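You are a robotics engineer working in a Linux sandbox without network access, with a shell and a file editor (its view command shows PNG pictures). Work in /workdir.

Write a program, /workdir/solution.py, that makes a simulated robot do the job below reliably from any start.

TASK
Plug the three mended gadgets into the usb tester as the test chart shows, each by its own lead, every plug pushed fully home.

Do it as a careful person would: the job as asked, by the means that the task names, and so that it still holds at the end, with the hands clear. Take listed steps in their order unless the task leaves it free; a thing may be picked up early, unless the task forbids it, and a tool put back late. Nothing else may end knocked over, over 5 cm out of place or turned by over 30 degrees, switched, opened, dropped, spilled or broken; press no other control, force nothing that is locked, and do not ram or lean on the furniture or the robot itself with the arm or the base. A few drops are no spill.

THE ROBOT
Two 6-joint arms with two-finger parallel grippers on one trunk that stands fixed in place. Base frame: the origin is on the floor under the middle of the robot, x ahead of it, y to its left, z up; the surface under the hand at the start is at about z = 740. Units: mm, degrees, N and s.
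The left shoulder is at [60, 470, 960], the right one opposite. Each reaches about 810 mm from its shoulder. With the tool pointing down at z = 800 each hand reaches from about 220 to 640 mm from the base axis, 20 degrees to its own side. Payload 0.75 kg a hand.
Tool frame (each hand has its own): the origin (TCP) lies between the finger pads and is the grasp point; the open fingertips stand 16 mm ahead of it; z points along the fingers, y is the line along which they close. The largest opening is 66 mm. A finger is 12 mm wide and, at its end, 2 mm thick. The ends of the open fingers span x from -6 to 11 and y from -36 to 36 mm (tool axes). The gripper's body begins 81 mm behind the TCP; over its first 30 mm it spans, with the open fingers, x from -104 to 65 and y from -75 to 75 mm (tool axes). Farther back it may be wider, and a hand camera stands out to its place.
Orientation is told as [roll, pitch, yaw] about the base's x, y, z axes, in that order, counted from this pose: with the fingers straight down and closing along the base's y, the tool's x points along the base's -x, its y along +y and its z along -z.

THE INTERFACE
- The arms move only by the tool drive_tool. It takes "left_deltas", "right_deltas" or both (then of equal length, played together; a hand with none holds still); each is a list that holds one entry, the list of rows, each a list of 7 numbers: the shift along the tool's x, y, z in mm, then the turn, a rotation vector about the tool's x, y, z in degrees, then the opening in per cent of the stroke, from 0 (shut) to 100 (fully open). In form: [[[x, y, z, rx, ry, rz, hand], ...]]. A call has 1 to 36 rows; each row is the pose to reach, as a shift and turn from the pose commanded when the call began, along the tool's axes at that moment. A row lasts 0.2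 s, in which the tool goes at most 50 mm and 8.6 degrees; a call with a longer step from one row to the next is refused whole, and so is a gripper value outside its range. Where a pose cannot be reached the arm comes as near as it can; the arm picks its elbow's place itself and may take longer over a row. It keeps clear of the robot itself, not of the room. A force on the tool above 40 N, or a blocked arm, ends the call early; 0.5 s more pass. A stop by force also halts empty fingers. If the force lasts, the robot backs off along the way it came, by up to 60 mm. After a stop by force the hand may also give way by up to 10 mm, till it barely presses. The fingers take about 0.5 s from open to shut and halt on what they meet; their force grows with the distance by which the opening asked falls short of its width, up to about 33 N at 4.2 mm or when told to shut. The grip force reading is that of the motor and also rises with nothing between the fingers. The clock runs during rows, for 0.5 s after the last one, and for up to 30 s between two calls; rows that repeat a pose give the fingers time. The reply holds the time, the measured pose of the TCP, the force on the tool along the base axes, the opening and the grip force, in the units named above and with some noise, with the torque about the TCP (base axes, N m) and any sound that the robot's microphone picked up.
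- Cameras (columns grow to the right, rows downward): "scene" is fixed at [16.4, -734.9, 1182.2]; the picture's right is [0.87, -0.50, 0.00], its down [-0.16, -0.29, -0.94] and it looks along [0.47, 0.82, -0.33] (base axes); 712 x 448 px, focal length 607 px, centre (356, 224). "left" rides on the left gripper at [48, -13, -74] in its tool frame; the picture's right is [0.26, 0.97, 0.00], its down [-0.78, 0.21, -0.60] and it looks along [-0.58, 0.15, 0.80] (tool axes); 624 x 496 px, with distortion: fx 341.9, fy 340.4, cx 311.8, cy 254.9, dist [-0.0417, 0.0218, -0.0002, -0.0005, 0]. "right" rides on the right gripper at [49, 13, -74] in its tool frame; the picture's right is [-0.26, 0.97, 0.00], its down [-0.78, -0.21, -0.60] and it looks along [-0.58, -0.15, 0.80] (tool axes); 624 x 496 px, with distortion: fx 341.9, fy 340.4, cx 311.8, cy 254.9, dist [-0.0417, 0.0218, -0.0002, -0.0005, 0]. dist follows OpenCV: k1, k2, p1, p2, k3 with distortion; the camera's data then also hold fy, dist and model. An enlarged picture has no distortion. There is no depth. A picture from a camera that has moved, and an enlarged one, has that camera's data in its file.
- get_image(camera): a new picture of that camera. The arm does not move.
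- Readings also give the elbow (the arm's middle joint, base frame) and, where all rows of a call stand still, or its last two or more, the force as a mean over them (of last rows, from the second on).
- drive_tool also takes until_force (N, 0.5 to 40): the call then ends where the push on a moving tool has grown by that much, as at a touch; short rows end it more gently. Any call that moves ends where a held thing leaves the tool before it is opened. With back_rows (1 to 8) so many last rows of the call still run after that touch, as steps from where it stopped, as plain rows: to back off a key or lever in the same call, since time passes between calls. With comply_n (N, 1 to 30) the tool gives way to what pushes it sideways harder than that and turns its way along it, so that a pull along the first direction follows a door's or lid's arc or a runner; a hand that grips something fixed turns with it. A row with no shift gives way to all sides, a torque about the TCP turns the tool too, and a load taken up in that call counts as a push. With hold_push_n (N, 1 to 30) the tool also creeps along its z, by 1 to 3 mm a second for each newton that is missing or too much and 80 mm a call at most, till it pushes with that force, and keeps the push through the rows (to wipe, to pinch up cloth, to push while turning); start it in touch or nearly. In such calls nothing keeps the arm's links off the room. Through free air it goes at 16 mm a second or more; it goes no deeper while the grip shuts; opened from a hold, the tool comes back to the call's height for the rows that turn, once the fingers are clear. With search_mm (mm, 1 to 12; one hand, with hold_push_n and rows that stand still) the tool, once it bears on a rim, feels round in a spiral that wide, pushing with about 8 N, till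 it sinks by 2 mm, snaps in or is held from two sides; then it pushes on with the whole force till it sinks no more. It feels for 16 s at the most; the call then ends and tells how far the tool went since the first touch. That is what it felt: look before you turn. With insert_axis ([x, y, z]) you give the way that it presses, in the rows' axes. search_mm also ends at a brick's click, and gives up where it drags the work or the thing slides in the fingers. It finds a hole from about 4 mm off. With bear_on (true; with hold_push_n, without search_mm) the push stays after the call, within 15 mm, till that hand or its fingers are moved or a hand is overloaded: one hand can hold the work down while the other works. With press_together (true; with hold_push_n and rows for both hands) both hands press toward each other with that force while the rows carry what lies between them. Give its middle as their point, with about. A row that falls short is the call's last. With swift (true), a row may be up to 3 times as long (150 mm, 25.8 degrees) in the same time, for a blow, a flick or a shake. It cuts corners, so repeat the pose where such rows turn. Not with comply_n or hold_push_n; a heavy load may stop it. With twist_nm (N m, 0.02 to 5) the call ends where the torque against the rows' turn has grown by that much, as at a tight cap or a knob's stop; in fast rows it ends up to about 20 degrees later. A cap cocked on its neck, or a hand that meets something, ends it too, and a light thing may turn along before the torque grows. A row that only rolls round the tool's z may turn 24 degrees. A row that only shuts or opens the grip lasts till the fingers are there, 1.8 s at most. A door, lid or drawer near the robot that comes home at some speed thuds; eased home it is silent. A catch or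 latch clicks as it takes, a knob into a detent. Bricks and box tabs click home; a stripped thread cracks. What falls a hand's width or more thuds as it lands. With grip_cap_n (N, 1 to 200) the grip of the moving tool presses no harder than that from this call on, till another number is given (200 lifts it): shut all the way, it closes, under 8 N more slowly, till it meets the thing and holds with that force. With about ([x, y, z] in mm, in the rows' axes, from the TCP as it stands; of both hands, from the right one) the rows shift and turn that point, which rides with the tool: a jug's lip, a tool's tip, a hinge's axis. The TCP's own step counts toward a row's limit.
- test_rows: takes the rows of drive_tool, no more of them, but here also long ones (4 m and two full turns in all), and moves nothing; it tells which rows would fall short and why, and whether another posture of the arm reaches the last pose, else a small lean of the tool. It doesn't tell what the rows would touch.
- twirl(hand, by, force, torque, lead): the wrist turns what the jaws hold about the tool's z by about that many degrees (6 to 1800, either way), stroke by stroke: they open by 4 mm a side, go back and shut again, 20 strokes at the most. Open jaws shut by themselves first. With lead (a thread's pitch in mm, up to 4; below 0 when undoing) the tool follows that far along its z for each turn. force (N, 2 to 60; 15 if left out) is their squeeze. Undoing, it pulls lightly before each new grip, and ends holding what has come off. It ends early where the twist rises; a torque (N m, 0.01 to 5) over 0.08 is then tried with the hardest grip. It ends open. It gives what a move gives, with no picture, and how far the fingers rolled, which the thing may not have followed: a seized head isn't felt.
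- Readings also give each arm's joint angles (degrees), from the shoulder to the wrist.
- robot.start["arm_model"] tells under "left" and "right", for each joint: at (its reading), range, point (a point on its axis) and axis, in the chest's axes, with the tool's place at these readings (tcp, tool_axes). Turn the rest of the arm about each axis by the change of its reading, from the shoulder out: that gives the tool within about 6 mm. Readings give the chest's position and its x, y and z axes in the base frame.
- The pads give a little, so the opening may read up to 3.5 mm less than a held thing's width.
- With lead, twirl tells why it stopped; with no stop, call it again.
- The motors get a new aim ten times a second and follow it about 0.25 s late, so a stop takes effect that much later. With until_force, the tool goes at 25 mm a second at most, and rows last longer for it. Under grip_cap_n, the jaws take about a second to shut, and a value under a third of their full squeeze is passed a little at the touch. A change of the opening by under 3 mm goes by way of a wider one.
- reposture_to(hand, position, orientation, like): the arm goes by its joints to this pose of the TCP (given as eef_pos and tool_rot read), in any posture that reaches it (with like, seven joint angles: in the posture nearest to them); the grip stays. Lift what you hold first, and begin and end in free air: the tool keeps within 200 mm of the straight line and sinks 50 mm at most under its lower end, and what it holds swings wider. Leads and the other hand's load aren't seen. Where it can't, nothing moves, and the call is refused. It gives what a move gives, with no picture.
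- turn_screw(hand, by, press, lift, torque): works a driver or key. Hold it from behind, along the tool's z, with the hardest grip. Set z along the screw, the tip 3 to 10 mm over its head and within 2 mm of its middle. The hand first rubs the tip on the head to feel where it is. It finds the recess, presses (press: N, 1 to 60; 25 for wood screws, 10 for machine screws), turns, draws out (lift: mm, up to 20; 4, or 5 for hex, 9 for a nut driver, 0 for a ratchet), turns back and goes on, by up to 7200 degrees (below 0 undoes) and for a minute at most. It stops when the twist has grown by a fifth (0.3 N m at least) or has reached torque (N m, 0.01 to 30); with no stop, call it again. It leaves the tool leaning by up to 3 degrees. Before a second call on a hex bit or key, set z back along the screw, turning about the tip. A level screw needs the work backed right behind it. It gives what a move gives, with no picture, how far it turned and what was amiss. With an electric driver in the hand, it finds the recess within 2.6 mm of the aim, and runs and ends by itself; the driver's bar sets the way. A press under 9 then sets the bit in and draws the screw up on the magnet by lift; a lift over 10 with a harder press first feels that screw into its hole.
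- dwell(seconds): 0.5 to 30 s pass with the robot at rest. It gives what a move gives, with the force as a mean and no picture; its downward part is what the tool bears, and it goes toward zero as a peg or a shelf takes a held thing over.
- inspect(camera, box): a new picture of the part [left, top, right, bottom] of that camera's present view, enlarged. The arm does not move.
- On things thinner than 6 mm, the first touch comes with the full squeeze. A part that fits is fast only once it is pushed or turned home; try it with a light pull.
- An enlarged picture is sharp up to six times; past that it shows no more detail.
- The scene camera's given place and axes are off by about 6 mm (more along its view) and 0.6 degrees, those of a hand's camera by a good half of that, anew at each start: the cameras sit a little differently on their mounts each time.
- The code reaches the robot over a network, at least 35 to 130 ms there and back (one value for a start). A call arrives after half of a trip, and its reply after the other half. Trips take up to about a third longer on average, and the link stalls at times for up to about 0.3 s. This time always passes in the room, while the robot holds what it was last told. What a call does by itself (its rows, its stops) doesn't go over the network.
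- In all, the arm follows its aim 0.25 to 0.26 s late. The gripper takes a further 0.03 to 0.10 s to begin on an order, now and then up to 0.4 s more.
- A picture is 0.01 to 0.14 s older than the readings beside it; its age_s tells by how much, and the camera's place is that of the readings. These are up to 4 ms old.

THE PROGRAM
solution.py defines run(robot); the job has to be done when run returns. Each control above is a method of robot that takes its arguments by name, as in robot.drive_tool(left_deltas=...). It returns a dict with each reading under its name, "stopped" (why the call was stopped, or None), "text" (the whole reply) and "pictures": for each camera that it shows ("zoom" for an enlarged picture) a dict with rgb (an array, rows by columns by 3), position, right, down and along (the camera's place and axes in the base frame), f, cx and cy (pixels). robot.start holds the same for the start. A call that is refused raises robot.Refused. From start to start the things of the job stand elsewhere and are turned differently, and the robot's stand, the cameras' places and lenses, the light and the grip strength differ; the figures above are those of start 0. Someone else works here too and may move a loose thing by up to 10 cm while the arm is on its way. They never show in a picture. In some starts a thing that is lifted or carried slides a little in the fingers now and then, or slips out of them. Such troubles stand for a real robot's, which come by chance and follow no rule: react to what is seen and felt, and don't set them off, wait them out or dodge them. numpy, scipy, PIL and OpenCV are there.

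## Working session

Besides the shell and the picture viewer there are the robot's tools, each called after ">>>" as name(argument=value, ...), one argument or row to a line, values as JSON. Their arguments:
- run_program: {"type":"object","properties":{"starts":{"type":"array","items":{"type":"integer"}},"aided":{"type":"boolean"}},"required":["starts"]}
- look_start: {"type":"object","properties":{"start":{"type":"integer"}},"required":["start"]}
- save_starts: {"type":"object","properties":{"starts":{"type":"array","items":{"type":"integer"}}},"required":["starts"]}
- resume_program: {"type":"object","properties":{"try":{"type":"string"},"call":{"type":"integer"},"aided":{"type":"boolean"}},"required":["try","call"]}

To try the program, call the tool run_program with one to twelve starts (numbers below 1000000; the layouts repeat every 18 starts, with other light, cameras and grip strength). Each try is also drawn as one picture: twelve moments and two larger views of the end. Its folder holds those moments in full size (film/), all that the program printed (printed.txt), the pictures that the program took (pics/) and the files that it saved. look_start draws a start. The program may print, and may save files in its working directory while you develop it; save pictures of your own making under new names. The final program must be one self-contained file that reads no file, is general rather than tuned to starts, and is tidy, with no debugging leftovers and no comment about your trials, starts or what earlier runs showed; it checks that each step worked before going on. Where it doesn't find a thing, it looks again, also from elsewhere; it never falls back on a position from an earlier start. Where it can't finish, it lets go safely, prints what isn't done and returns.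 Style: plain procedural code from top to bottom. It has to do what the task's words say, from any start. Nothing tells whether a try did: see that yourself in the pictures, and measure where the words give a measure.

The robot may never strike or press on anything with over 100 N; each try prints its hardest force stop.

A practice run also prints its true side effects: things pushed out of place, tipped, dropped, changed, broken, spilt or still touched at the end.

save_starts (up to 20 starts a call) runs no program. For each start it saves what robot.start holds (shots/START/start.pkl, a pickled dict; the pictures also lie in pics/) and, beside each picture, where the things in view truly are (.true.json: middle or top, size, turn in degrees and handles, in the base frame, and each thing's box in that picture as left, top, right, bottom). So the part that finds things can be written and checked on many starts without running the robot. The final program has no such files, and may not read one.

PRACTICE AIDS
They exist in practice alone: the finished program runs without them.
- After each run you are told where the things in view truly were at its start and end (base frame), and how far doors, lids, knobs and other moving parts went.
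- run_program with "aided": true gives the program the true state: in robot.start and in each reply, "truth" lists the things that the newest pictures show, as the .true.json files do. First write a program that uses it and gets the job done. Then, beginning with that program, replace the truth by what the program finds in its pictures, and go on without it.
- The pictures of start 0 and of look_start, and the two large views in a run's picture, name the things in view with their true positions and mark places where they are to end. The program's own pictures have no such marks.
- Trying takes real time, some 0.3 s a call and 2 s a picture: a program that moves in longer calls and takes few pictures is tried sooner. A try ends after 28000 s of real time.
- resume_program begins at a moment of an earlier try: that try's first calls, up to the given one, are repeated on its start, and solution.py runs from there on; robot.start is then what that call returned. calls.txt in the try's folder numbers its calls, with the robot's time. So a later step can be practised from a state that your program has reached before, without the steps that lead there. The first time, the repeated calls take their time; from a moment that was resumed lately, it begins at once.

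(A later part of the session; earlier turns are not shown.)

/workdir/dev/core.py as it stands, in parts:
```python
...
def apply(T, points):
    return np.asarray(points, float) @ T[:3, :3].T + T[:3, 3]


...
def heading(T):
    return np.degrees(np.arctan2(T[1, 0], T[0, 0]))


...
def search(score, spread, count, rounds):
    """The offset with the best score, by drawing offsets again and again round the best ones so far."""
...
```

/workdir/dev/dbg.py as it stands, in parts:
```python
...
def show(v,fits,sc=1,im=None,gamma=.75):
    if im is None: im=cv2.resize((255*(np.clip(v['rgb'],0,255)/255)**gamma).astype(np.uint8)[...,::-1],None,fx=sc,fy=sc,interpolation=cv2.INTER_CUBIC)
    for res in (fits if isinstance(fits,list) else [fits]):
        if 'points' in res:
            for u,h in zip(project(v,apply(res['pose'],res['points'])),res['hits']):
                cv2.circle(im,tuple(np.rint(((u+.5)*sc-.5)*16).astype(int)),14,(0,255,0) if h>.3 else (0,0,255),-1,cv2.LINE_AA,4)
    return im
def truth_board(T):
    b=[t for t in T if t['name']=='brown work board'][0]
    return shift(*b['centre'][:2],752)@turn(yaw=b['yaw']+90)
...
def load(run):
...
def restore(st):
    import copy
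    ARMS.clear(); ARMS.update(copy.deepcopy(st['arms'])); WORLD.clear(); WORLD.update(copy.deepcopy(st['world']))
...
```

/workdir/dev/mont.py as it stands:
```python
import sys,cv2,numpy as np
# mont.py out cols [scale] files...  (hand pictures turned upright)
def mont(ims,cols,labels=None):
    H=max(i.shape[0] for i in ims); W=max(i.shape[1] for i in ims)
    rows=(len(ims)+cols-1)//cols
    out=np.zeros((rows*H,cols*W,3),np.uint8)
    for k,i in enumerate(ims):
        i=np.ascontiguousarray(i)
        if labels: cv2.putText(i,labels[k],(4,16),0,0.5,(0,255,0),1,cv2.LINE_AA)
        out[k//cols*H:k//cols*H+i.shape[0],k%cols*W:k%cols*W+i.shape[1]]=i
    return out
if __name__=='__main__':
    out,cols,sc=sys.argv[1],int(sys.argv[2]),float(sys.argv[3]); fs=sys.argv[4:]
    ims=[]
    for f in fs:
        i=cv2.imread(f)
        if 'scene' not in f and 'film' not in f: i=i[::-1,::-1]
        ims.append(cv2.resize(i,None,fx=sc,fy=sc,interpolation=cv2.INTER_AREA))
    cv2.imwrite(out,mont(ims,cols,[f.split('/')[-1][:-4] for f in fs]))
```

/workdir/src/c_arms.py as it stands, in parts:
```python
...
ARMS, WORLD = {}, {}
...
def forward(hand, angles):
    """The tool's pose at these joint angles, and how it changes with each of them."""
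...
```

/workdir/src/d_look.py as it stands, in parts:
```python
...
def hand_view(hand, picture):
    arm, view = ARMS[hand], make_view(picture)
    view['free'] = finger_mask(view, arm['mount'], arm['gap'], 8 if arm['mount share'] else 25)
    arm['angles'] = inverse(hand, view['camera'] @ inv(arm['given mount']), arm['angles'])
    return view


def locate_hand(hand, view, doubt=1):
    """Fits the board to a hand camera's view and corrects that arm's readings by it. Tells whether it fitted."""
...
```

```bash
cd /workdir && sed -n '186,256p' runs/010_start3/log.txt | sed 's/  */ /g; s/\[ /[/g' | grep -v push | cut -c1-140; cat > dev/w5.py <<'E'
from dbg import *
run=sys.argv[1]; st,log=load(run); ims=[]
for n in map(int,sys.argv[2:]):
    n-=1; restore(log[n][3]); hand=log[n][1]['camera']; p=log[n][2]['pictures'][hand]
    v=hand_view(hand,dict(p,rgb=np.array(Image.open(p['file']).convert('RGB')))); ok=locate_hand(hand,v); f=v['fit']
    print(n+1,hand,ok,round(f['share'],2),round(f['count']),f['doubt'],(inv(f['pose'])@inv(ARMS[hand]['mount']))[:3,3])
    ims.append(show(v,f)[::-1,::-1])
cv2.imwrite('v/a.png',mont(ims,3))
E
python3 dev/w5.py 010_start3 210 214 216 221 230 346
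```

```text
[210] look left 0.37 93 [-2.2 0.09 0.47 3.47 -0.24 -3.61]
[210] in socket port A 0.77 [-1.94 -1.71 0.03 -0.07 -0.21 -0.24]
[210] DONE white port A True 471.0
[212] look left 0.46 71 [-2.44 0.49 -0.43 3.77 0.29 -3.48]
[212] in socket night light 0.9 [-0.39 -1.04 0. 0.01 -0.24 0.08]
[214] look left 0.36 98 [-2.19 -0.04 0.69 3.28 -0.41 -3.49]
[214] in socket port A 0.74 [-4.53 -1.55 -1.87 -0.28 -6.07 -1.62]
[216] LOOK FAILED left 0.2792255
[217] LOOK FAILED left 0.2684203
[221] LOOK FAILED right 0.24415906
[222] LOOK FAILED right 0.23002003
[225] look right 0.46 134 [-0.55 1.86 -2.74 -0.76 2.31 -0.91]
[225] in socket zapper 0.54 [-1.43 0.2 -0.06 0.03 -0.08 0.84]
[227] look right 0.42 79 [-0.23 1.82 -2.49 -0.63 2.13 -0.69]
[227] in socket battery 0.86 [-0.67 0.93 0.07 0.18 0.12 -1.11]
[230] look left 0.36 96 [-2.18 -0.12 0.82 3.22 -0.53 -3.41]
[230] in socket port A 0.74 [-5.66 -1.67 -0.03 0.01 0.38 0.52]
[232] down [-2.09 1.13 -3.26 0.26 0.38 -0.08]
[233] down [-0.11 -0.26 0.66 0.03 0.09 0.24]
[245] TROUBLE the plug doesn't go fully home
[246] look left 0.36 109 [-2.17 -0.16 0.77 3.52 -0.36 -3.62]
[246] in socket port A 0.78 [-3.02 -1.83 0.02 0.16 -0.18 0.31]
[248] down [-2.66 0.48 -1.83 0.26 0.6 0.12]
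[249] down [-0.74 -0.67 -0.3 0.19 -0.01 -0.22]
[260] TROUBLE the plug doesn't go fully home
[261] look left 0.36 103 [-2.18 -0.25 0.91 3.55 -0.48 -3.55]
[261] in socket port A 0.78 [-2.73 -1.75 0.01 0.15 -0.11 0.11]
[263] down [-2.8 -0.61 -0.55 0.25 0.41 -0.02]
[264] down [-0.76 1.25 -2.85 0.26 0.21 0.11]
[265] down [-0.06 0.36 1.63 -0.16 -0.12 -0.05]
[266] down [1.1 -0.82 0.22 -0.09 -0.11 -0.21]
[277] TROUBLE the plug doesn't go fully home
[278] look left 0.36 101 [-2.16 -0.32 1.1 3.44 -0.56 -3.43]
[278] in socket port A 0.77 [-2.54 -1.67 0. 0.2 -0.15 -0.05]
[280] down [-2.86 -0.63 -1.38 0.34 0.69 0.11]
[281] down [-1.82 1.66 -2.29 0.27 0.27 -0. ]
[282] down [-0.32 0.42 -0.73 0.19 -0.03 -0.26]
[291] TEXT stopped in row 3 (left hand): the force on the tool passed its limit at 40 N (the readings are from after the stop); the commande
[291] TROUBLE the left arm was stopped in row 3 (left hand): the force on the tool passed its limit at 40 N (the readings are from after the
[292] TEXT None pop
210 left True 0.37 93 [1.23 1.31 0.37 0.24 0.24 0.07] [ 26.77 112.39  94.87]
214 left True 0.36 99 [1.05 1.06 0.28 0.2  0.21 0.07] [ 21.28 114.33  91.76]
216 left False 0.27 64 [1.15 0.87 0.25 0.15 0.23 0.11] [21.32 63.5  89.94]
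221 right False 0.25 68 [1.19 1.39 0.39 0.27 0.24 0.09] [22.45 14.28 87.66]
230 left True 0.36 96 [1.15 1.16 0.27 0.21 0.23 0.07] [ 24.73 116.73  91.71]
346 left True 0.36 97 [1.07 1.08 0.3  0.2  0.21 0.07] [ 21.62 117.12  91.56]
```

View /workdir/v/a.png

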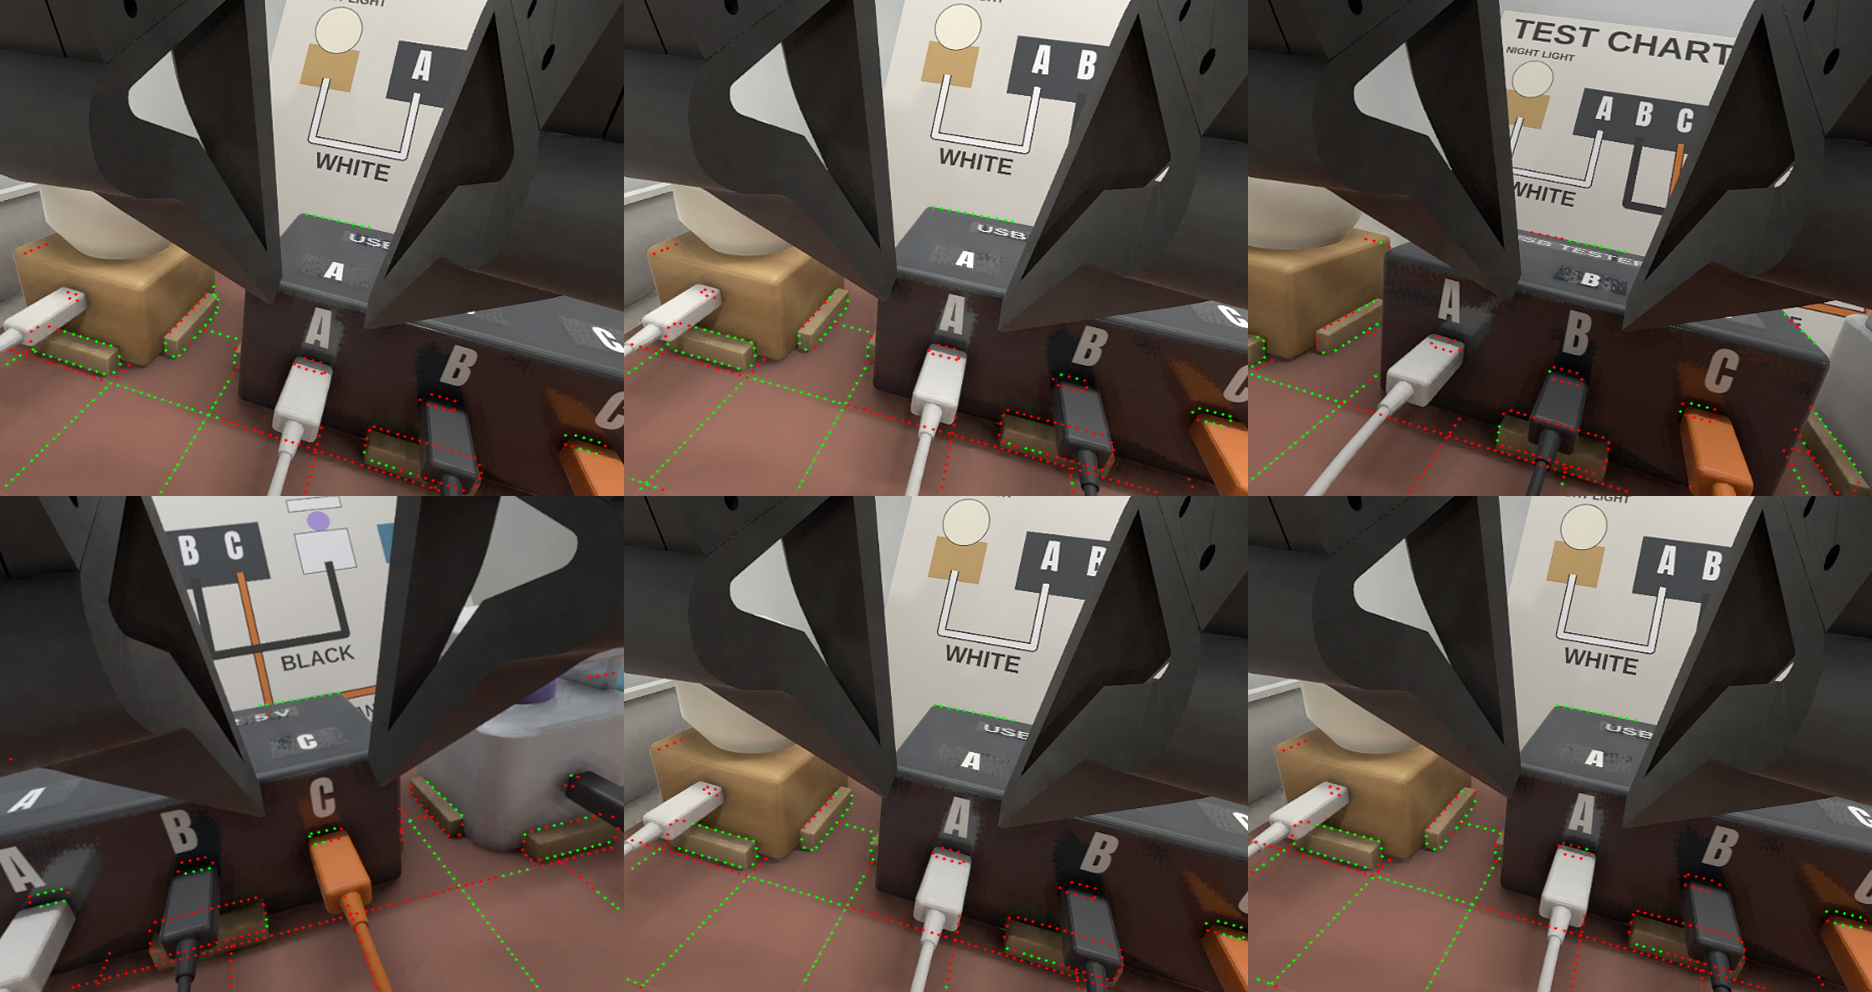

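```bash
cd /workdir && cat > dev/w6.py <<'E'
from dbg import *
run,name=sys.argv[1],sys.argv[2]; st,log=load(run); lo,hi=int(sys.argv[3]),int(sys.argv[4]); B=None; ims=[]
for n in range(lo,min(hi,len(log))):
    T={t['name']:t for t in log[n][2].get('truth',[])}
    if 'brown work board' in T: B=truth_board(list(T.values()))
    if name in T and B is not None:
        t=T[name]; print(n+1,log[n][0],apply(inv(B),t['centre']).round(1),t['centre'],round((t['yaw']+90-heading(B)+180)%360-180,1),t['tilt'],'tester',apply(inv(B),T['usb tester']['centre']).round(1) if 'usb tester' in T else '',B[:2,3])
for n in map(int,sys.argv[5:]):
    n-=1; hand=log[n][1]['camera']; p=log[n][2]['pictures'][hand]; im=cv2.imread(p['file'])[::-1,::-1]
    ims.append(cv2.resize(im[310:450,250:390],None,fx=3,fy=3,interpolation=cv2.INTER_CUBIC))
if ims: cv2.imwrite('v/a.png',mont(ims,4))
E
python3 dev/w6.py 010_start3 "white usb plug" 195 400 210 214 230 246 261 278 342 346; sed -n '176,188p' runs/010_start3/log.txt | cut -c1-140;  sed -n '205,214p' runs/010_start3/log.txt | cut -c1-140
```

```text
196 inspect [ 15.  113.3  34. ] [467.0, 61.0, 786.0] 0.0 89 tester [94.9 61.7 35. ] [450. -52.]
197 drive_tool [ 32.1 111.6  34. ] [484.0, 59.0, 786.0] 0.0 89 tester [94.9 61.7 35. ] [450. -52.]
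198 get_image [ 32.1 111.6  34. ] [484.0, 59.0, 786.0] 0.0 89 tester [94.9 61.7 35. ] [450. -52.]
199 drive_tool [ 32.  113.6  34. ] [484.0, 61.0, 786.0] 0.0 89 tester [94.9 61.7 35. ] [450. -52.]
200 get_image [ 32.  113.6  34. ] [484.0, 61.0, 786.0] 0.0 89 tester [94.9 61.7 35. ] [450. -52.]
201 drive_tool [ 33.  112.6  34. ] [485.0, 60.0, 786.0] 0.0 89 tester [94.9 61.7 35. ] [450. -52.]
202 drive_tool [ 34.  112.6  34. ] [486.0, 60.0, 786.0] 0.0 89 tester [94.9 61.7 35. ] [450. -52.]
203 drive_tool [ 35.  112.6  34. ] [487.0, 60.0, 786.0] 1.0 89 tester [94.9 61.7 35. ] [450. -52.]
204 drive_tool [ 36.  113.6  34. ] [488.0, 60.0, 786.0] 1.0 89 tester [94.9 62.7 35. ] [450. -53.]
205 drive_tool [ 38.  113.7  34. ] [490.0, 60.0, 786.0] 1.0 89 tester [94.9 62.7 35. ] [450. -53.]
206 drive_tool [ 40.  113.7  34. ] [492.0, 60.0, 786.0] 1.0 89 tester [94.9 62.7 35. ] [450. -53.]
207 drive_tool [ 40.  113.7  34. ] [492.0, 60.0, 786.0] 1.0 89 tester [94.9 62.7 35. ] [450. -53.]
208 drive_tool [ 40.  113.7  34. ] [492.0, 60.0, 786.0] 0.0 89 tester [94.9 62.7 35. ] [450. -53.]
209 drive_tool [ 40.  113.7  34. ] [492.0, 60.0, 786.0] 0.0 89 tester [94.9 62.7 35. ] [450. -53.]
210 get_image [ 40.  113.7  34. ] [492.0, 60.0, 786.0] 0.0 89 tester [94.9 62.7 35. ] [450. -53.]
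211 drive_tool [ 40.  113.7  34. ] [492.0, 60.0, 786.0] 0.0 89 tester [94.9 62.7 35. ] [450. -53.]
212 get_image [ 40.  113.7  34. ] [492.0, 60.0, 786.0] 0.0 89 tester [94.9 62.7 35. ] [450. -53.]
213 drive_tool [ 40.  113.7  34. ] [492.0, 60.0, 786.0] 0.0 89 tester [94.9 62.7 35. ] [450. -53.]
214 get_image [ 40.  113.7  34. ] [492.0, 60.0, 786.0] 0.0 89 tester [94.9 62.7 35. ] [450. -53.]
215 drive_tool [ 40.  113.7  34. ] [492.0, 60.0, 786.0] 0.0 89 tester [94.9 62.7 35. ] [450. -53.]
216 get_image [ 40.  113.7  34. ] [492.0, 60.0, 786.0] 0.0 89 tester [94.9 62.7 35. ] [450. -53.]
217 get_image [ 40.  113.7  34. ] [492.0, 60.0, 786.0] 0.0 89 tester [94.9 62.7 35. ] [450. -53.]
218 get_image [ 40.  113.7  34. ] [492.0, 60.0, 786.0] 0.0 89 tester [94.9 62.7 35. ] [450. -53.]
219 drive_tool [ 40.  113.7  34. ] [492.0, 60.0, 786.0] 0.0 89 tester  [450. -53.]
220 drive_tool [ 40.  113.7  34. ] [492.0, 60.0, 786.0] 0.0 89 tester [94.9 62.7 35. ] [450. -53.]
221 get_image [ 40.  113.7  34. ] [492.0, 60.0, 786.0] 0.0 89 tester [94.9 62.7 35. ] [450. -53.]
222 get_image [ 40.  113.7  34. ] [492.0, 60.0, 786.0] 0.0 89 tester [94.9 62.7 35. ] [450. -53.]
223 get_image [ 40.  113.7  34. ] [492.0, 60.0, 786.0] 0.0 89 tester [94.9 62.7 35. ] [450. -53.]
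224 drive_tool [ 40.  113.7  34. ] [492.0, 60.0, 786.0] 0.0 89 tester [94.9 62.7 35. ] [450. -53.]
225 get_image [ 40.  113.7  34. ] [492.0, 60.0, 786.0] 0.0 89 tester [94.9 62.7 35. ] [450. -53.]
226 drive_tool [ 40.  113.7  34. ] [492.0, 60.0, 786.0] 0.0 89 tester  [450. -53.]
227 get_image [ 40.  113.7  34. ] [492.0, 60.0, 786.0] 0.0 89 tester  [450. -53.]
228 drive_tool [ 40.  113.7  34. ] [492.0, 60.0, 786.0] 0.0 89 tester  [450. -53.]
229 drive_tool [ 40.  113.7  34. ] [492.0, 60.0, 786.0] 0.0 89 tester [94.9 62.7 35. ] [450. -53.]
230 get_image [ 40.  113.7  34. ] [492.0, 60.0, 786.0] 0.0 89 tester [94.9 62.7 35. ] [450. -53.]
231 drive_tool [ 40.  113.7  34. ] [492.0, 60.0, 786.0] 0.0 89 tester [94.9 62.7 35. ] [450. -53.]
232 drive_tool [ 40.  113.7  34. ] [492.0, 60.0, 786.0] 0.0 89 tester [94.9 62.7 35. ] [450. -53.]
233 drive_tool [ 40.  113.7  34. ] [492.0, 60.0, 786.0] 0.0 89 tester [94.9 62.7 35. ] [450. -53.]
234 drive_tool [ 40.  113.7  34. ] [492.0, 60.0, 786.0] 0.0 90 tester [94.9 62.7 35. ] [450. -53.]
235 drive_tool [ 40.  113.7  34. ] [492.0, 60.0, 786.0] 0.0 90 tester [94.9 62.7 35. ] [450. -53.]
236 drive_tool [ 40.  113.7  34. ] [492.0, 60.0, 786.0] 0.0 90 tester [94.9 62.7 35. ] [450. -53.]
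237 drive_tool [ 40.  113.7  34. ] [492.0, 60.0, 786.0] 0.0 90 tester [94.9 62.7 35. ] [450. -53.]
238 drive_tool [ 40.  113.7  34. ] [492.0, 60.0, 786.0] 1.0 90 tester [94.9 62.7 35. ] [450. -53.]
239 drive_tool [ 40.  113.7  34. ] [492.0, 60.0, 786.0] 1.0 90 tester [94.9 62.7 35. ] [450. -53.]
240 drive_tool [ 41.  112.7  34. ] [493.0, 59.0, 786.0] 1.0 91 tester [94.9 62.7 35. ] [450. -53.]
241 drive_tool [ 41.  112.7  33. ] [493.0, 59.0, 785.0] 2.0 92 tester [94.9 61.7 35. ] [450. -53.]
242 drive_tool [ 41.  112.7  33. ] [493.0, 59.0, 785.0] 2.0 94 tester [95.9 61.7 35. ] [450. -53.]
243 drive_tool [ 41.  112.7  33. ] [493.0, 59.0, 785.0] 2.0 94 tester [95.9 61.7 35. ] [450. -53.]
244 drive_tool [ 40.  113.7  33. ] [492.0, 60.0, 785.0] 1.0 93 tester [95.9 61.7 35. ] [450. -53.]
245 drive_tool [ 40.  113.7  33. ] [492.0, 60.0, 785.0] 1.0 93 tester [95.9 61.7 35. ] [450. -53.]
246 get_image [ 40.  113.7  33. ] [492.0, 60.0, 785.0] 1.0 93 tester [95.9 61.7 35. ] [450. -53.]
247 drive_tool [ 40.  113.7  33. ] [492.0, 60.0, 785.0] 1.0 93 tester [95.9 61.7 35. ] [450. -53.]
248 drive_tool [ 40.  113.7  33. ] [492.0, 60.0, 785.0] 1.0 93 tester [95.9 61.7 35. ] [450. -53.]
249 drive_tool [ 40.  113.7  33. ] [492.0, 60.0, 785.0] 1.0 93 tester [95.9 61.7 35. ] [450. -53.]
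250 drive_tool [ 40.  112.7  33. ] [492.0, 59.0, 785.0] 1.0 93 tester [95.9 61.7 35. ] [450. -53.]
251 drive_tool [ 41.  112.7  33. ] [493.0, 59.0, 785.0] 1.0 93 tester [95.9 61.7 35. ] [450. -53.]
252 drive_tool [ 41.  112.7  33. ] [493.0, 59.0, 785.0] 1.0 93 tester [95.9 61.7 35. ] [450. -53.]
253 drive_tool [ 41.  112.7  33. ] [493.0, 59.0, 785.0] 1.0 93 tester [95.9 61.7 35. ] [450. -53.]
254 drive_tool [ 41.  112.7  33. ] [493.0, 59.0, 785.0] 1.0 93 tester [95.9 61.7 35. ] [450. -53.]
255 drive_tool [ 41.  112.7  33. ] [493.0, 59.0, 785.0] 1.0 92 tester [95.9 61.7 35. ] [450. -53.]
256 drive_tool [ 41.  112.7  33. ] [493.0, 59.0, 785.0] 1.0 92 tester [95.9 61.7 35. ] [450. -53.]
257 drive_tool [ 41.  112.7  33. ] [493.0, 59.0, 785.0] 1.0 94 tester [95.9 61.7 35. ] [450. -53.]
258 drive_tool [ 41.  112.7  33. ] [493.0, 59.0, 785.0] 1.0 94 tester [95.9 61.7 35. ] [450. -53.]
259 drive_tool [ 41.  112.7  33. ] [493.0, 59.0, 785.0] 0.0 93 tester [95.9 61.7 35. ] [450. -53.]
260 drive_tool [ 41.  112.7  33. ] [493.0, 59.0, 785.0] 0.0 93 tester [95.9 61.7 35. ] [450. -53.]
261 get_image [ 41.  112.7  33. ] [493.0, 59.0, 785.0] 0.0 93 tester [95.9 61.7 35. ] [450. -53.]
262 drive_tool [ 41.  112.7  33. ] [493.0, 59.0, 785.0] 0.0 93 tester [95.9 61.7 35. ] [450. -53.]
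263 drive_tool [ 41.  112.7  33. ] [493.0, 59.0, 785.0] 0.0 93 tester [95.9 61.7 35. ] [450. -53.]
264 drive_tool [ 41.  112.7  33. ] [493.0, 59.0, 785.0] 0.0 93 tester [95.9 61.7 35. ] [450. -53.]
265 drive_tool [ 41.  112.7  33. ] [493.0, 59.0, 785.0] 0.0 93 tester [95.9 61.7 35. ] [450. -53.]
266 drive_tool [ 41.  112.7  33. ] [493.0, 59.0, 785.0] 0.0 93 tester [95.9 61.7 35. ] [450. -53.]
267 drive_tool [ 41.  112.7  33. ] [493.0, 59.0, 785.0] 1.0 93 tester [95.9 61.7 35. ] [450. -53.]
268 drive_tool [ 41.  112.7  33. ] [493.0, 59.0, 785.0] 1.0 93 tester [95.9 61.7 35. ] [450. -53.]
269 drive_tool [ 41.  112.7  33. ] [493.0, 59.0, 785.0] 1.0 93 tester [95.9 61.7 35. ] [450. -53.]
270 drive_tool [ 41.  112.7  33. ] [493.0, 59.0, 785.0] 1.0 93 tester [95.9 61.7 35. ] [450. -53.]
271 drive_tool [ 41.  112.7  33. ] [493.0, 59.0, 785.0] 1.0 92 tester [95.9 61.7 35. ] [450. -53.]
272 drive_tool [ 41.  112.7  33. ] [493.0, 59.0, 785.0] 1.0 92 tester [95.9 61.7 35. ] [450. -53.]
273 drive_tool [ 40.  112.7  33. ] [493.0, 59.0, 785.0] 1.0 92 tester [94.9 61.7 35. ] [451. -53.]
274 drive_tool [ 40.  112.7  33. ] [493.0, 59.0, 785.0] 1.0 93 tester [94.9 61.7 35. ] [451. -53.]
275 drive_tool [ 40.  112.7  33. ] [493.0, 59.0, 785.0] 1.0 93 tester [94.9 61.7 35. ] [451. -53.]
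276 drive_tool [ 40.  112.7  33. ] [493.0, 59.0, 785.0] 0.0 92 tester [94.9 61.7 35. ] [451. -53.]
277 drive_tool [ 40.  112.7  33. ] [493.0, 59.0, 785.0] 0.0 92 tester [94.9 61.7 35. ] [451. -53.]
278 get_image [ 40.  112.7  33. ] [493.0, 59.0, 785.0] 0.0 92 tester [94.9 61.7 35. ] [451. -53.]
279 drive_tool [ 40.  112.7  33. ] [493.0, 59.0, 785.0] 0.0 92 tester [94.9 61.7 35. ] [451. -53.]
280 drive_tool [ 40.  112.7  33. ] [493.0, 59.0, 785.0] 0.0 92 tester [94.9 61.7 35. ] [451. -53.]
281 drive_tool [ 40.  112.7  33. ] [493.0, 59.0, 785.0] 0.0 92 tester [94.9 61.7 35. ] [451. -53.]
282 drive_tool [ 40.  112.7  33. ] [493.0, 59.0, 785.0] 0.0 92 tester [94.9 61.7 35. ] [451. -53.]
283 drive_tool [ 40.  113.7  33. ] [493.0, 60.0, 785.0] 0.0 92 tester [94.9 61.7 35. ] [451. -53.]
284 drive_tool [ 40.  113.7  33. ] [493.0, 60.0, 785.0] 0.0 92 tester [94.9 61.7 35. ] [451. -53.]
285 drive_tool [ 40.  112.7  33. ] [493.0, 59.0, 785.0] 0.0 92 tester [94.9 61.7 35. ] [451. -53.]
286 drive_tool [ 40.  112.7  33. ] [493.0, 59.0, 785.0] 0.0 92 tester [94.9 61.7 35. ] [451. -53.]
287 drive_tool [ 40.  112.7  33. ] [493.0, 59.0, 785.0] 0.0 92 tester [94.9 61.7 35. ] [451. -53.]
288 drive_tool [ 41.  112.7  33. ] [494.0, 59.0, 785.0] 1.0 92 tester [94.9 61.7 35. ] [451. -53.]
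289 drive_tool [ 41.  112.7  33. ] [494.0, 59.0, 785.0] 1.0 92 tester [94.9 61.7 35. ] [451. -53.]
290 drive_tool [ 41.  112.7  33. ] [494.0, 59.0, 785.0] 1.0 92 tester [94.9 61.7 35. ] [451. -53.]
291 drive_tool [ 41.  112.7  33. ] [494.0, 59.0, 785.0] 1.0 93 tester [94.9 61.7 35. ] [451. -53.]
292 drive_tool [-40.  113.3  10. ] [413.0, 61.0, 762.0] 1.0 94 tester [93.9 62.6 35. ] [451. -53.]
293 drive_tool [-40.  112.3   5. ] [413.0, 60.0, 757.0] 4.0 90 tester [93.9 62.6 35. ] [451. -53.]
294 drive_tool [-40.  112.3   5. ] [413.0, 60.0, 757.0] 4.0 90 tester [93.9 62.6 35. ] [451. -53.]
295 drive_tool [-40.  112.3   5. ] [413.0, 60.0, 757.0] 4.0 90 tester [93.9 62.6 35. ] [451. -53.]
296 get_image [-40.  112.3   5. ] [413.0, 60.0, 757.0] 4.0 90 tester [93.9 62.6 35. ] [451. -53.]
297 drive_tool [-40.  112.3   5. ] [413.0, 60.0, 757.0] 4.0 90 tester [93.9 62.6 35. ] [451. -53.]
298 get_image [-40.  112.3   5. ] [413.0, 60.0, 757.0] 4.0 90 tester [93.9 62.6 35. ] [451. -53.]
299 drive_tool [-40.  112.3   5. ] [413.0, 60.0, 757.0] 4.0 90 tester [93.9 62.6 35. ] [451. -53.]
300 drive_tool [-40.  112.3   5. ] [413.0, 60.0, 757.0] 4.0 90 tester [93.9 62.6 35. ] [451. -53.]
301 get_image [-40.  112.3   5. ] [413.0, 60.0, 757.0] 4.0 90 tester [93.9 62.6 35. ] [451. -53.]
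302 drive_tool [-40.  112.3   5. ] [413.0, 60.0, 757.0] 4.0 90 tester [93.9 62.6 35. ] [451. -53.]
303 drive_tool [-40.  112.3   5. ] [413.0, 60.0, 757.0] 4.0 90 tester [93.9 62.6 35. ] [451. -53.]
304 drive_tool [-40.  112.3   5. ] [413.0, 60.0, 757.0] 4.0 90 tester [93.9 62.6 35. ] [451. -53.]
305 drive_tool [-40.  112.3   5. ] [413.0, 60.0, 757.0] 4.0 90 tester [93.9 62.6 35. ] [451. -53.]
306 drive_tool [-40.  112.3   5. ] [413.0, 60.0, 757.0] 4.0 90 tester [93.9 62.6 35. ] [451. -53.]
307 drive_tool [-39.9 110.3   6. ] [413.0, 58.0, 758.0] 3.0 91 tester [93.9 62.6 35. ] [451. -53.]
308 get_image [-39.9 110.3   6. ] [413.0, 58.0, 758.0] 3.0 91 tester [93.9 62.6 35. ] [451. -53.]
309 inspect [-39.9 109.3   6. ] [413.0, 57.0, 758.0] 3.0 91 tester [93.9 62.6 35. ] [451. -53.]
310 drive_tool [-44.8 159.2  31. ] [409.0, 107.0, 783.0] 89.0 88 tester [93.9 62.6 35. ] [451. -53.]
311 get_image [-44.8 159.2  31. ] [409.0, 107.0, 783.0] 89.0 88 tester [93.9 62.6 35. ] [451. -53.]
312 drive_tool [-38.7 155.3   6. ] [415.0, 103.0, 758.0] 90.0 88 tester [93.9 62.6 35. ] [451. -53.]
313 drive_tool [-37.7 156.4   5. ] [416.0, 104.0, 757.0] 85.0 90 tester [93.9 62.6 35. ] [451. -53.]
314 drive_tool [-37.7 156.4   5. ] [416.0, 104.0, 757.0] 85.0 90 tester [93.9 62.6 35. ] [451. -53.]
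315 drive_tool [-37.7 156.4   5. ] [416.0, 104.0, 757.0] 85.0 90 tester [93.9 62.6 35. ] [451. -53.]
316 get_image [-37.7 156.4   5. ] [416.0, 104.0, 757.0] 85.0 90 tester [93.9 62.6 35. ] [451. -53.]
317 drive_tool [-37.7 156.4   5. ] [416.0, 104.0, 757.0] 85.0 90 tester [93.9 62.6 35. ] [451. -53.]
318 drive_tool [-37.7 156.4   5. ] [416.0, 104.0, 757.0] 85.0 90 tester [93.9 62.6 35. ] [451. -53.]
319 get_image [-37.7 156.4   5. ] [416.0, 104.0, 757.0] 85.0 90 tester [93.9 62.6 35. ] [451. -53.]
320 drive_tool [-37.7 156.4   5. ] [416.0, 104.0, 757.0] 85.0 90 tester [93.9 62.6 35. ] [451. -53.]
321 drive_tool [-38.7 156.3   6. ] [415.0, 104.0, 758.0] 85.0 90 tester [93.9 62.6 35. ] [451. -53.]
322 get_image [-38.7 156.3   6. ] [415.0, 104.0, 758.0] 85.0 90 tester [93.9 62.6 35. ] [451. -53.]
323 inspect [-38.7 156.3   6. ] [415.0, 104.0, 758.0] 85.0 90 tester [93.9 62.6 35. ] [451. -53.]
324 drive_tool [ -6.1 120.9  34. ] [447.0, 68.0, 786.0] 1.0 89 tester [93.9 62.6 35. ] [451. -53.]
325 get_image [ -6.1 119.9  33. ] [447.0, 67.0, 785.0] 1.0 89 tester [93.9 62.6 35. ] [451. -53.]
326 drive_tool [ 17.  113.3  34. ] [470.0, 60.0, 786.0] 0.0 90 tester [93.9 62.6 35. ] [451. -53.]
327 get_image [ 17.  113.3  34. ] [470.0, 60.0, 786.0] 0.0 90 tester [93.9 62.6 35. ] [451. -53.]
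328 inspect [ 17.  113.3  34. ] [470.0, 60.0, 786.0] 0.0 90 tester [93.9 62.6 35. ] [451. -53.]
329 drive_tool [ 31.  112.6  34. ] [484.0, 59.0, 786.0] 0.0 89 tester [94.9 62.7 35. ] [451. -53.]
330 get_image [ 31.  112.6  34. ] [484.0, 59.0, 786.0] 0.0 89 tester [94.9 62.7 35. ] [451. -53.]
331 drive_tool [ 32.  113.6  34. ] [485.0, 60.0, 786.0] 0.0 90 tester [94.9 62.7 35. ] [451. -53.]
332 get_image [ 32.  113.6  34. ] [485.0, 60.0, 786.0] 0.0 90 tester [94.9 62.7 35. ] [451. -53.]
333 drive_tool [ 33.  113.6  34. ] [486.0, 60.0, 786.0] 0.0 89 tester [94.9 62.7 35. ] [451. -53.]
334 drive_tool [ 34.  113.6  34. ] [487.0, 60.0, 786.0] 0.0 89 tester [94.9 62.7 35. ] [451. -53.]
335 drive_tool [ 34.  113.6  34. ] [487.0, 60.0, 786.0] 0.0 89 tester [94.9 62.7 35. ] [451. -53.]
336 drive_tool [ 36.  112.6  34. ] [489.0, 59.0, 786.0] 0.0 89 tester [94.9 61.7 35. ] [451. -53.]
337 drive_tool [ 37.  112.7  34. ] [490.0, 59.0, 786.0] 0.0 89 tester [94.9 61.7 35. ] [451. -53.]
338 drive_tool [ 39.  112.7  34. ] [492.0, 59.0, 786.0] 0.0 89 tester [95.9 61.7 35. ] [451. -53.]
339 drive_tool [ 40.  112.7  34. ] [493.0, 59.0, 786.0] 0.0 89 tester [95.9 61.7 35. ] [451. -53.]
340 drive_tool [ 40.  112.7  34. ] [493.0, 59.0, 786.0] 0.0 89 tester [95.9 61.7 35. ] [451. -53.]
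341 drive_tool [ 40.  112.7  34. ] [493.0, 59.0, 786.0] 0.0 89 tester [95.9 61.7 35. ] [451. -53.]
342 get_image [ 40.  112.7  34. ] [493.0, 59.0, 786.0] 0.0 89 tester [95.9 61.7 35. ] [451. -53.]
343 drive_tool [ 40.  112.7  34. ] [493.0, 59.0, 786.0] 0.0 89 tester [95.9 61.7 35. ] [451. -53.]
344 get_image [ 40.  112.7  34. ] [493.0, 59.0, 786.0] 0.0 89 tester [95.9 61.7 35. ] [451. -53.]
345 drive_tool [ 40.  112.7  34. ] [493.0, 59.0, 786.0] 0.0 89 tester [95.9 61.7 35. ] [451. -53.]
346 get_image [ 40.  112.7  34. ] [493.0, 59.0, 786.0] 0.0 89 tester [95.9 61.7 35. ] [451. -53.]
347 drive_tool [ 40.  112.7  34. ] [493.0, 59.0, 786.0] 0.0 89 tester [95.9 61.7 35. ] [451. -53.]
348 get_image [ 40.  112.7  34. ] [493.0, 59.0, 786.0] 0.0 89 tester [95.9 61.7 35. ] [451. -53.]
349 drive_tool [ 40.  112.7  34. ] [493.0, 59.0, 786.0] 0.0 89 tester  [451. -53.]
350 drive_tool [ 40.  112.7  34. ] [493.0, 59.0, 786.0] 0.0 89 tester [95.9 61.7 35. ] [451. -53.]
351 get_image [ 40.  112.7  34. ] [493.0, 59.0, 786.0] 0.0 89 tester [95.9 61.7 35. ] [451. -53.]
352 get_image [ 40.  112.7  34. ] [493.0, 59.0, 786.0] 0.0 89 tester [95.9 61.7 35. ] [451. -53.]
353 get_image [ 40.  112.7  34. ] [493.0, 59.0, 786.0] 0.0 89 tester [95.9 61.7 35. ] [451. -53.]
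354 drive_tool [ 40.  112.7  34. ] [493.0, 59.0, 786.0] 0.0 89 tester [95.9 61.7 35. ] [451. -53.]
355 get_image [ 40.  112.7  34. ] [493.0, 59.0, 786.0] 0.0 89 tester [95.9 61.7 35. ] [451. -53.]
356 drive_tool [ 40.  112.7  34. ] [493.0, 59.0, 786.0] 0.0 89 tester  [451. -53.]
357 get_image [ 40.  112.7  34. ] [493.0, 59.0, 786.0] 0.0 89 tester  [451. -53.]
358 drive_tool [ 40.  112.7  34. ] [493.0, 59.0, 786.0] 0.0 89 tester  [451. -53.]
[196]   held 14.7 0.34 slip [-0.29  0.02 -0.05  0.64  0.11 -0.36]
[196]   standoff port A mouth [-0.31 -0.93  0.14] 0.99 bias [ 1.92 -0.08  0.33  0.23 -0.32 -0.18] tip [-16.32   0.01  -0.06   0.41   0.23  -
[198]   look left 0.41 118 [-2.58  0.07  0.01  4.21 -0.14 -3.91]
[198]   poke [ 0.3  -1.28  0.54  0.52  0.31 -0.06] 10.2
[200]   look left 0.41 117 [-2.54  0.11 -0.02  4.14 -0.1  -3.82]
[200]   poke [ 0.55  0.31  0.56 -0.15 -0.04 -0.21] 7.5
[201]   push [ 56.24 112.14  33.28] 2.8 None
[202]   push [ 56.93 112.43  33.09] 5.7 None
[203]   push [ 57.64 112.52  33.1 ] 7.5 None
[204]   push [ 58.49 112.51  32.87] 9.4 None
[205]   push [ 60.91 112.48  33.  ] 9.4 None
[206]   push [ 63.19 112.28  32.97] 11.2 snap
[210]   look left 0.37 93 [-2.2   0.09  0.47  3.47 -0.24 -3.61]
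[232]   down [-2.09  1.13 -3.26  0.26  0.38 -0.08]
[233]   down [-0.11 -0.26  0.66  0.03  0.09  0.24]
[235]   push [ 58.41 112.65  33.42] 1.4 None
[236]   push [ 58.55 112.46  33.33] 3.4 None
[237]   push [ 58.72 112.33  33.28] 5.8 None
[238]   push [ 59.02 112.21  33.13] 9.7 None
[239]   push [ 59.17 112.15  32.95] 11.9 None
[240]   push [ 59.37 111.94  32.4 ] 15.5 None
[241]   push [ 59.99 111.81  31.67] 18.3 None
[242]   push [ 60.35 111.94  30.6 ] 20.3 None
```

View /workdir/v/a.png

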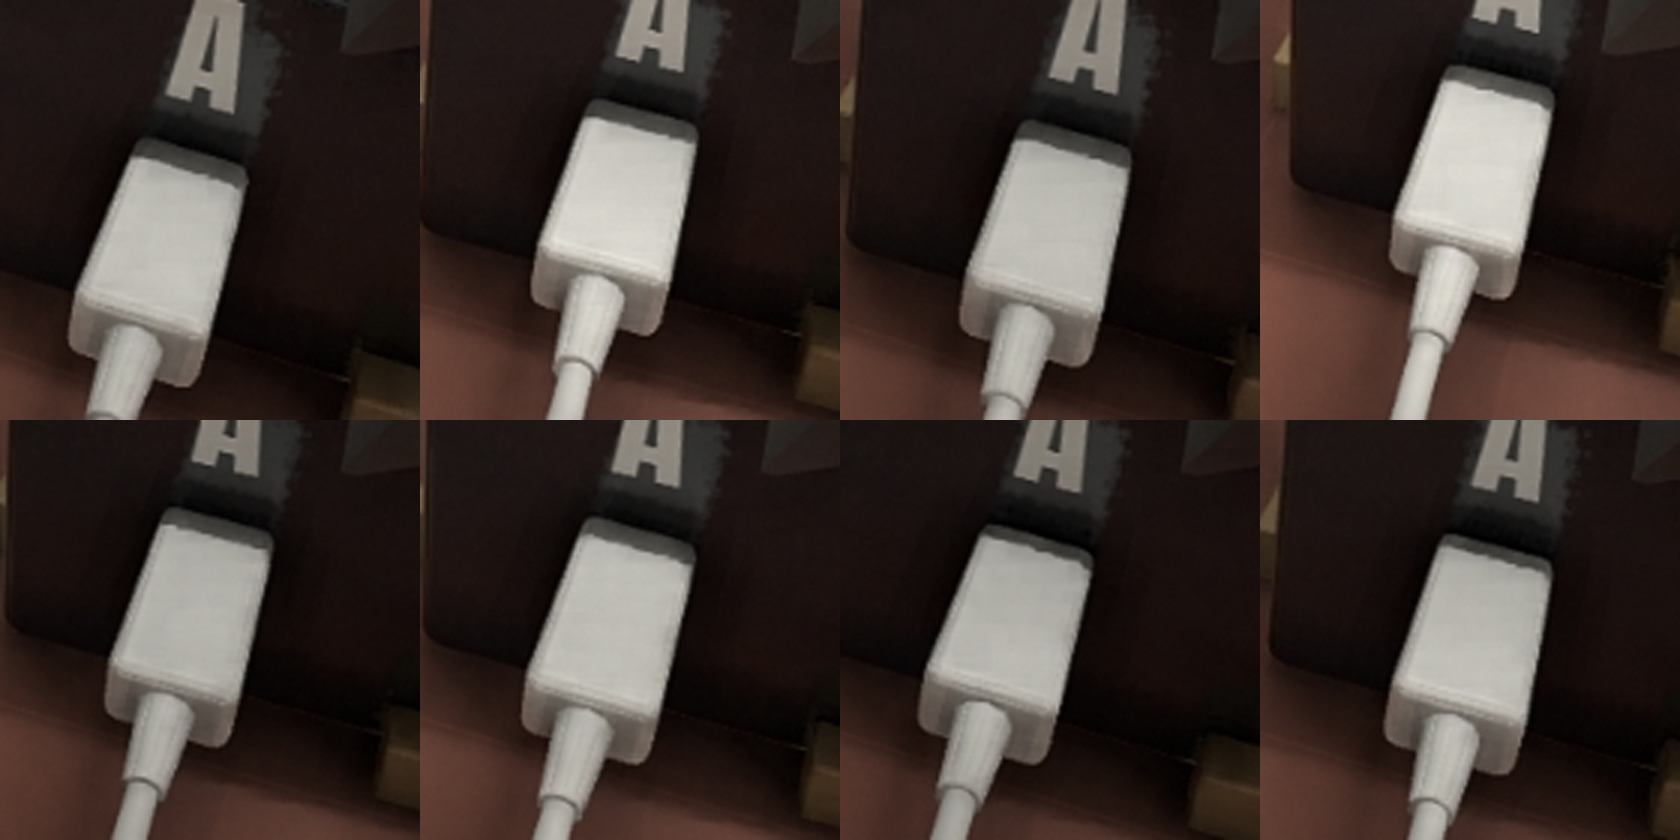

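```bash
cd /workdir && python3 - <<'E'
import sys; sys.path.insert(0,'dev')
from dbg import *
st,log=load('010_start3')
for n in list(range(281,292)): r=log[n][2]; print(n+1,r.get('left_mean force'),r['left_contact_force'],r['left_finger_gap'])
import collections
for run in ['010_start3','010_start6','009_start0','009_start2']:
    st,log=load(run); print(collections.Counter((l[0],str(l[2].get('heard'))) for l in log))
    print([round(float(norm(l[2][list(l[1])[0].split('_')[0]+'_contact_force']))) for l in log if 'snap' in str(l[2].get('heard'))])
print([l[2].keys() for l in log if l[0]=='get_image'][0])
E
```

```text
282 [-2.33, 2.75, 2.54] [-2.0, 2.7, 1.6] 33.7
283 [-4.06, 5.36, 2.25] [-5.1, 6.2, 1.6] 14.8
284 [-8.31, 8.18, 3.97] [-9.4, 9.4, 4.8] 14.8
285 [-8.77, 7.41, 5.96] [-8.3, 6.4, 6.6] 14.8
286 [-12.4, 10.69, 7.22] [-12.2, 11.4, 7.7] 14.8
287 [-17.38, 16.01, 9.73] [-17.0, 16.4, 9.3] 14.7
288 [-20.24, 18.21, 11.82] [-19.9, 17.9, 11.8] 14.7
289 [-23.36, 21.03, 13.69] [-24.2, 20.6, 13.8] 14.7
290 [-26.39, 22.82, 14.73] [-26.4, 23.3, 15.2] 14.7
291 None [-2.2, 1.4, 4.2] 14.7
292 [-0.49, -0.02, 2.31] [0.0, 1.3, 2.1] 14.7
Counter({('drive_tool', 'None'): 239, ('get_image', 'None'): 95, ('inspect', 'None'): 16, ('drive_tool', 'snap'): 7, ('drive_tool', 'pop'): 1})
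[17, 25, 15, 26, 21, 25, 20]
Counter({('drive_tool', 'None'): 142, ('get_image', 'None'): 71, ('inspect', 'None'): 13, ('drive_tool', 'snap'): 6})
[21, 27, 16, 21, 18, 20]
Counter({('drive_tool', 'None'): 146, ('get_image', 'None'): 59, ('inspect', 'None'): 14, ('drive_tool', 'snap'): 6})
[17, 25, 20, 27, 22, 28]
Counter({('drive_tool', 'None'): 187, ('get_image', 'None'): 69, ('inspect', 'None'): 19, ('drive_tool', 'snap'): 6})
[17, 31, 17, 28, 21, 28]
dict_keys(['stopped', 'text', 'taken', 'truth', 'pictures'])
```

```bash
cd /workdir && cat > dev/w7.py <<'E'
from dbg import *
import re
for run in sys.argv[1:]:
    st,log=load(run); P=[]
    for l in open(f'runs/{run}/log.txt'):
        if m:=re.search(r'DIRECT \w+ (.*) (left|right)',l): sock,hand=m[1],m[2]
        if m:=re.match(r'\[(\d+)\]   poke',l): n0=int(m[1])-2
        if m:=re.match(r'\[(\d+)\]   push.*snap',l):
            n=int(m[1])-1; restore(log[n][3]); R=WORLD['board'][:3,:3]; F=lambda n:np.array(log[n][2][hand+'_mean force'])@R
            T,J=forward(hand,ARMS[hand]['angles']); J=J.copy(); J[:3]=np.degrees(J[:3])/1000; J[3:]=J[3:]
            tip=R@[.028,0,-.013]; Jt=J[:3]+np.cross(J[3:].T,tip).T
            K=np.array([.85,4.6,4.1,2.2,2.2,2.2]); dq=(Jt.T@R[:,0])/K; d=forward(hand,ARMS[hand]['angles'])[1]@dq
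            print(run[4:],sock[-7:].ljust(7),hand[0],'base',F(n0).round(0),'last-1',(F(n-1)-F(n0)).round(0),'snap',(F(n)-F(n0)).round(0),'model mm/N',(d[:3]@R).round(2),(d[3:]@R).round(2))
E
python3 dev/w7.py 010_start3 010_start6 009_start2
```

```text
start3 zapper  r base [-7. -5.  2.] last-1 [-8. -4.  5.] snap [-7. -3.  5.] model mm/N [ 2.58 -2.32  0.64] [ 0.06 -0.1  -0.34]
start3 port B  l base [-8. 10.  2.] last-1 [-10.   8.   5.] snap [-9.  7.  6.] model mm/N [4.85 3.9  0.56] [-0.04 -0.09  0.52]
start3 battery r base [-8. -2.  2.] last-1 [-8. -3.  5.] snap [-6. -2.  3.] model mm/N [ 1.46 -1.27  0.7 ] [ 0.07 -0.12 -0.2 ]
start3 port C  r base [-7. -7.  2.] last-1 [-10.  -7.   6.] snap [-11.  -9.   6.] model mm/N [ 4.27 -3.43  0.59] [ 0.05 -0.1  -0.47]
start3 t light l base [-8.  5.  3.] last-1 [-7.  3.  5.] snap [-8.  4.  6.] model mm/N [2.38 2.28 0.65] [-0.06 -0.1   0.32]
start3 port A  l base [-7.  8.  3.] last-1 [-9.  6.  6.] snap [-11.   8.   7.] model mm/N [3.95 3.43 0.59] [-0.04 -0.09  0.46]
start3 port A  l base [-7.  7.  2.] last-1 [-11.   9.   6.] snap [-8.  6.  5.] model mm/N [3.96 3.39 0.59] [-0.04 -0.09  0.46]
start6 zapper  r base [-7. -5.  2.] last-1 [-10.  -5.   5.] snap [-10.  -5.   6.] model mm/N [ 2.25 -2.08  0.65] [ 0.07 -0.11 -0.3 ]
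start6 port B  l base [-7. 10.  1.] last-1 [-10.   8.   6.] snap [-11.  10.   7.] model mm/N [4.81 3.51 0.53] [-0.04 -0.1   0.51]
start6 battery r base [-14.  -5.   8.] last-1 [ 0.  1. -0.] snap [-0.  0. -1.] model mm/N [ 1.27 -1.04  0.71] [ 0.06 -0.12 -0.16]
start6 port C  r base [-8. -8.  3.] last-1 [-10.  -7.   5.] snap [-9. -5.  5.] model mm/N [ 3.79 -3.19  0.6 ] [ 0.05 -0.1  -0.44]
start6 t light l base [-9.  6.  4.] last-1 [-7.  3.  4.] snap [-7.  3.  5.] model mm/N [2.28 1.98 0.61] [-0.06 -0.09  0.31]
start6 port A  l base [-7.  7.  2.] last-1 [-10.   7.   6.] snap [-9.  6.  5.] model mm/N [3.86 3.04 0.56] [-0.05 -0.09  0.44]
start2 zapper  r base [-7. -5.  3.] last-1 [-9. -6.  6.] snap [-6. -3.  4.] model mm/N [ 2.45 -2.13  0.58] [ 0.05 -0.09 -0.33]
start2 port B  r base [ -7. -10.   2.] last-1 [-12. -11.   7.] snap [-12. -11.   7.] model mm/N [ 5.03 -3.62  0.51] [ 0.03 -0.09 -0.53]
start2 battery r base [-10.  -4.   6.] last-1 [-5. -2.  3.] snap [-4. -1.  2.] model mm/N [ 1.39 -1.14  0.65] [ 0.06 -0.11 -0.2 ]
start2 port C  r base [-7. -8.  2.] last-1 [-9. -7.  7.] snap [-12. -10.   8.] model mm/N [ 4.09 -3.16  0.54] [ 0.04 -0.08 -0.47]
start2 t light l base [-8.  5.  3.] last-1 [-9.  5.  6.] snap [-8.  5.  6.] model mm/N [2.35 2.   0.58] [-0.05 -0.09  0.32]
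start2 port A  l base [-7.  7.  3.] last-1 [-10.   7.   7.] snap [-12.   9.   8.] model mm/N [3.96 2.99 0.53] [-0.04 -0.08  0.45]
```

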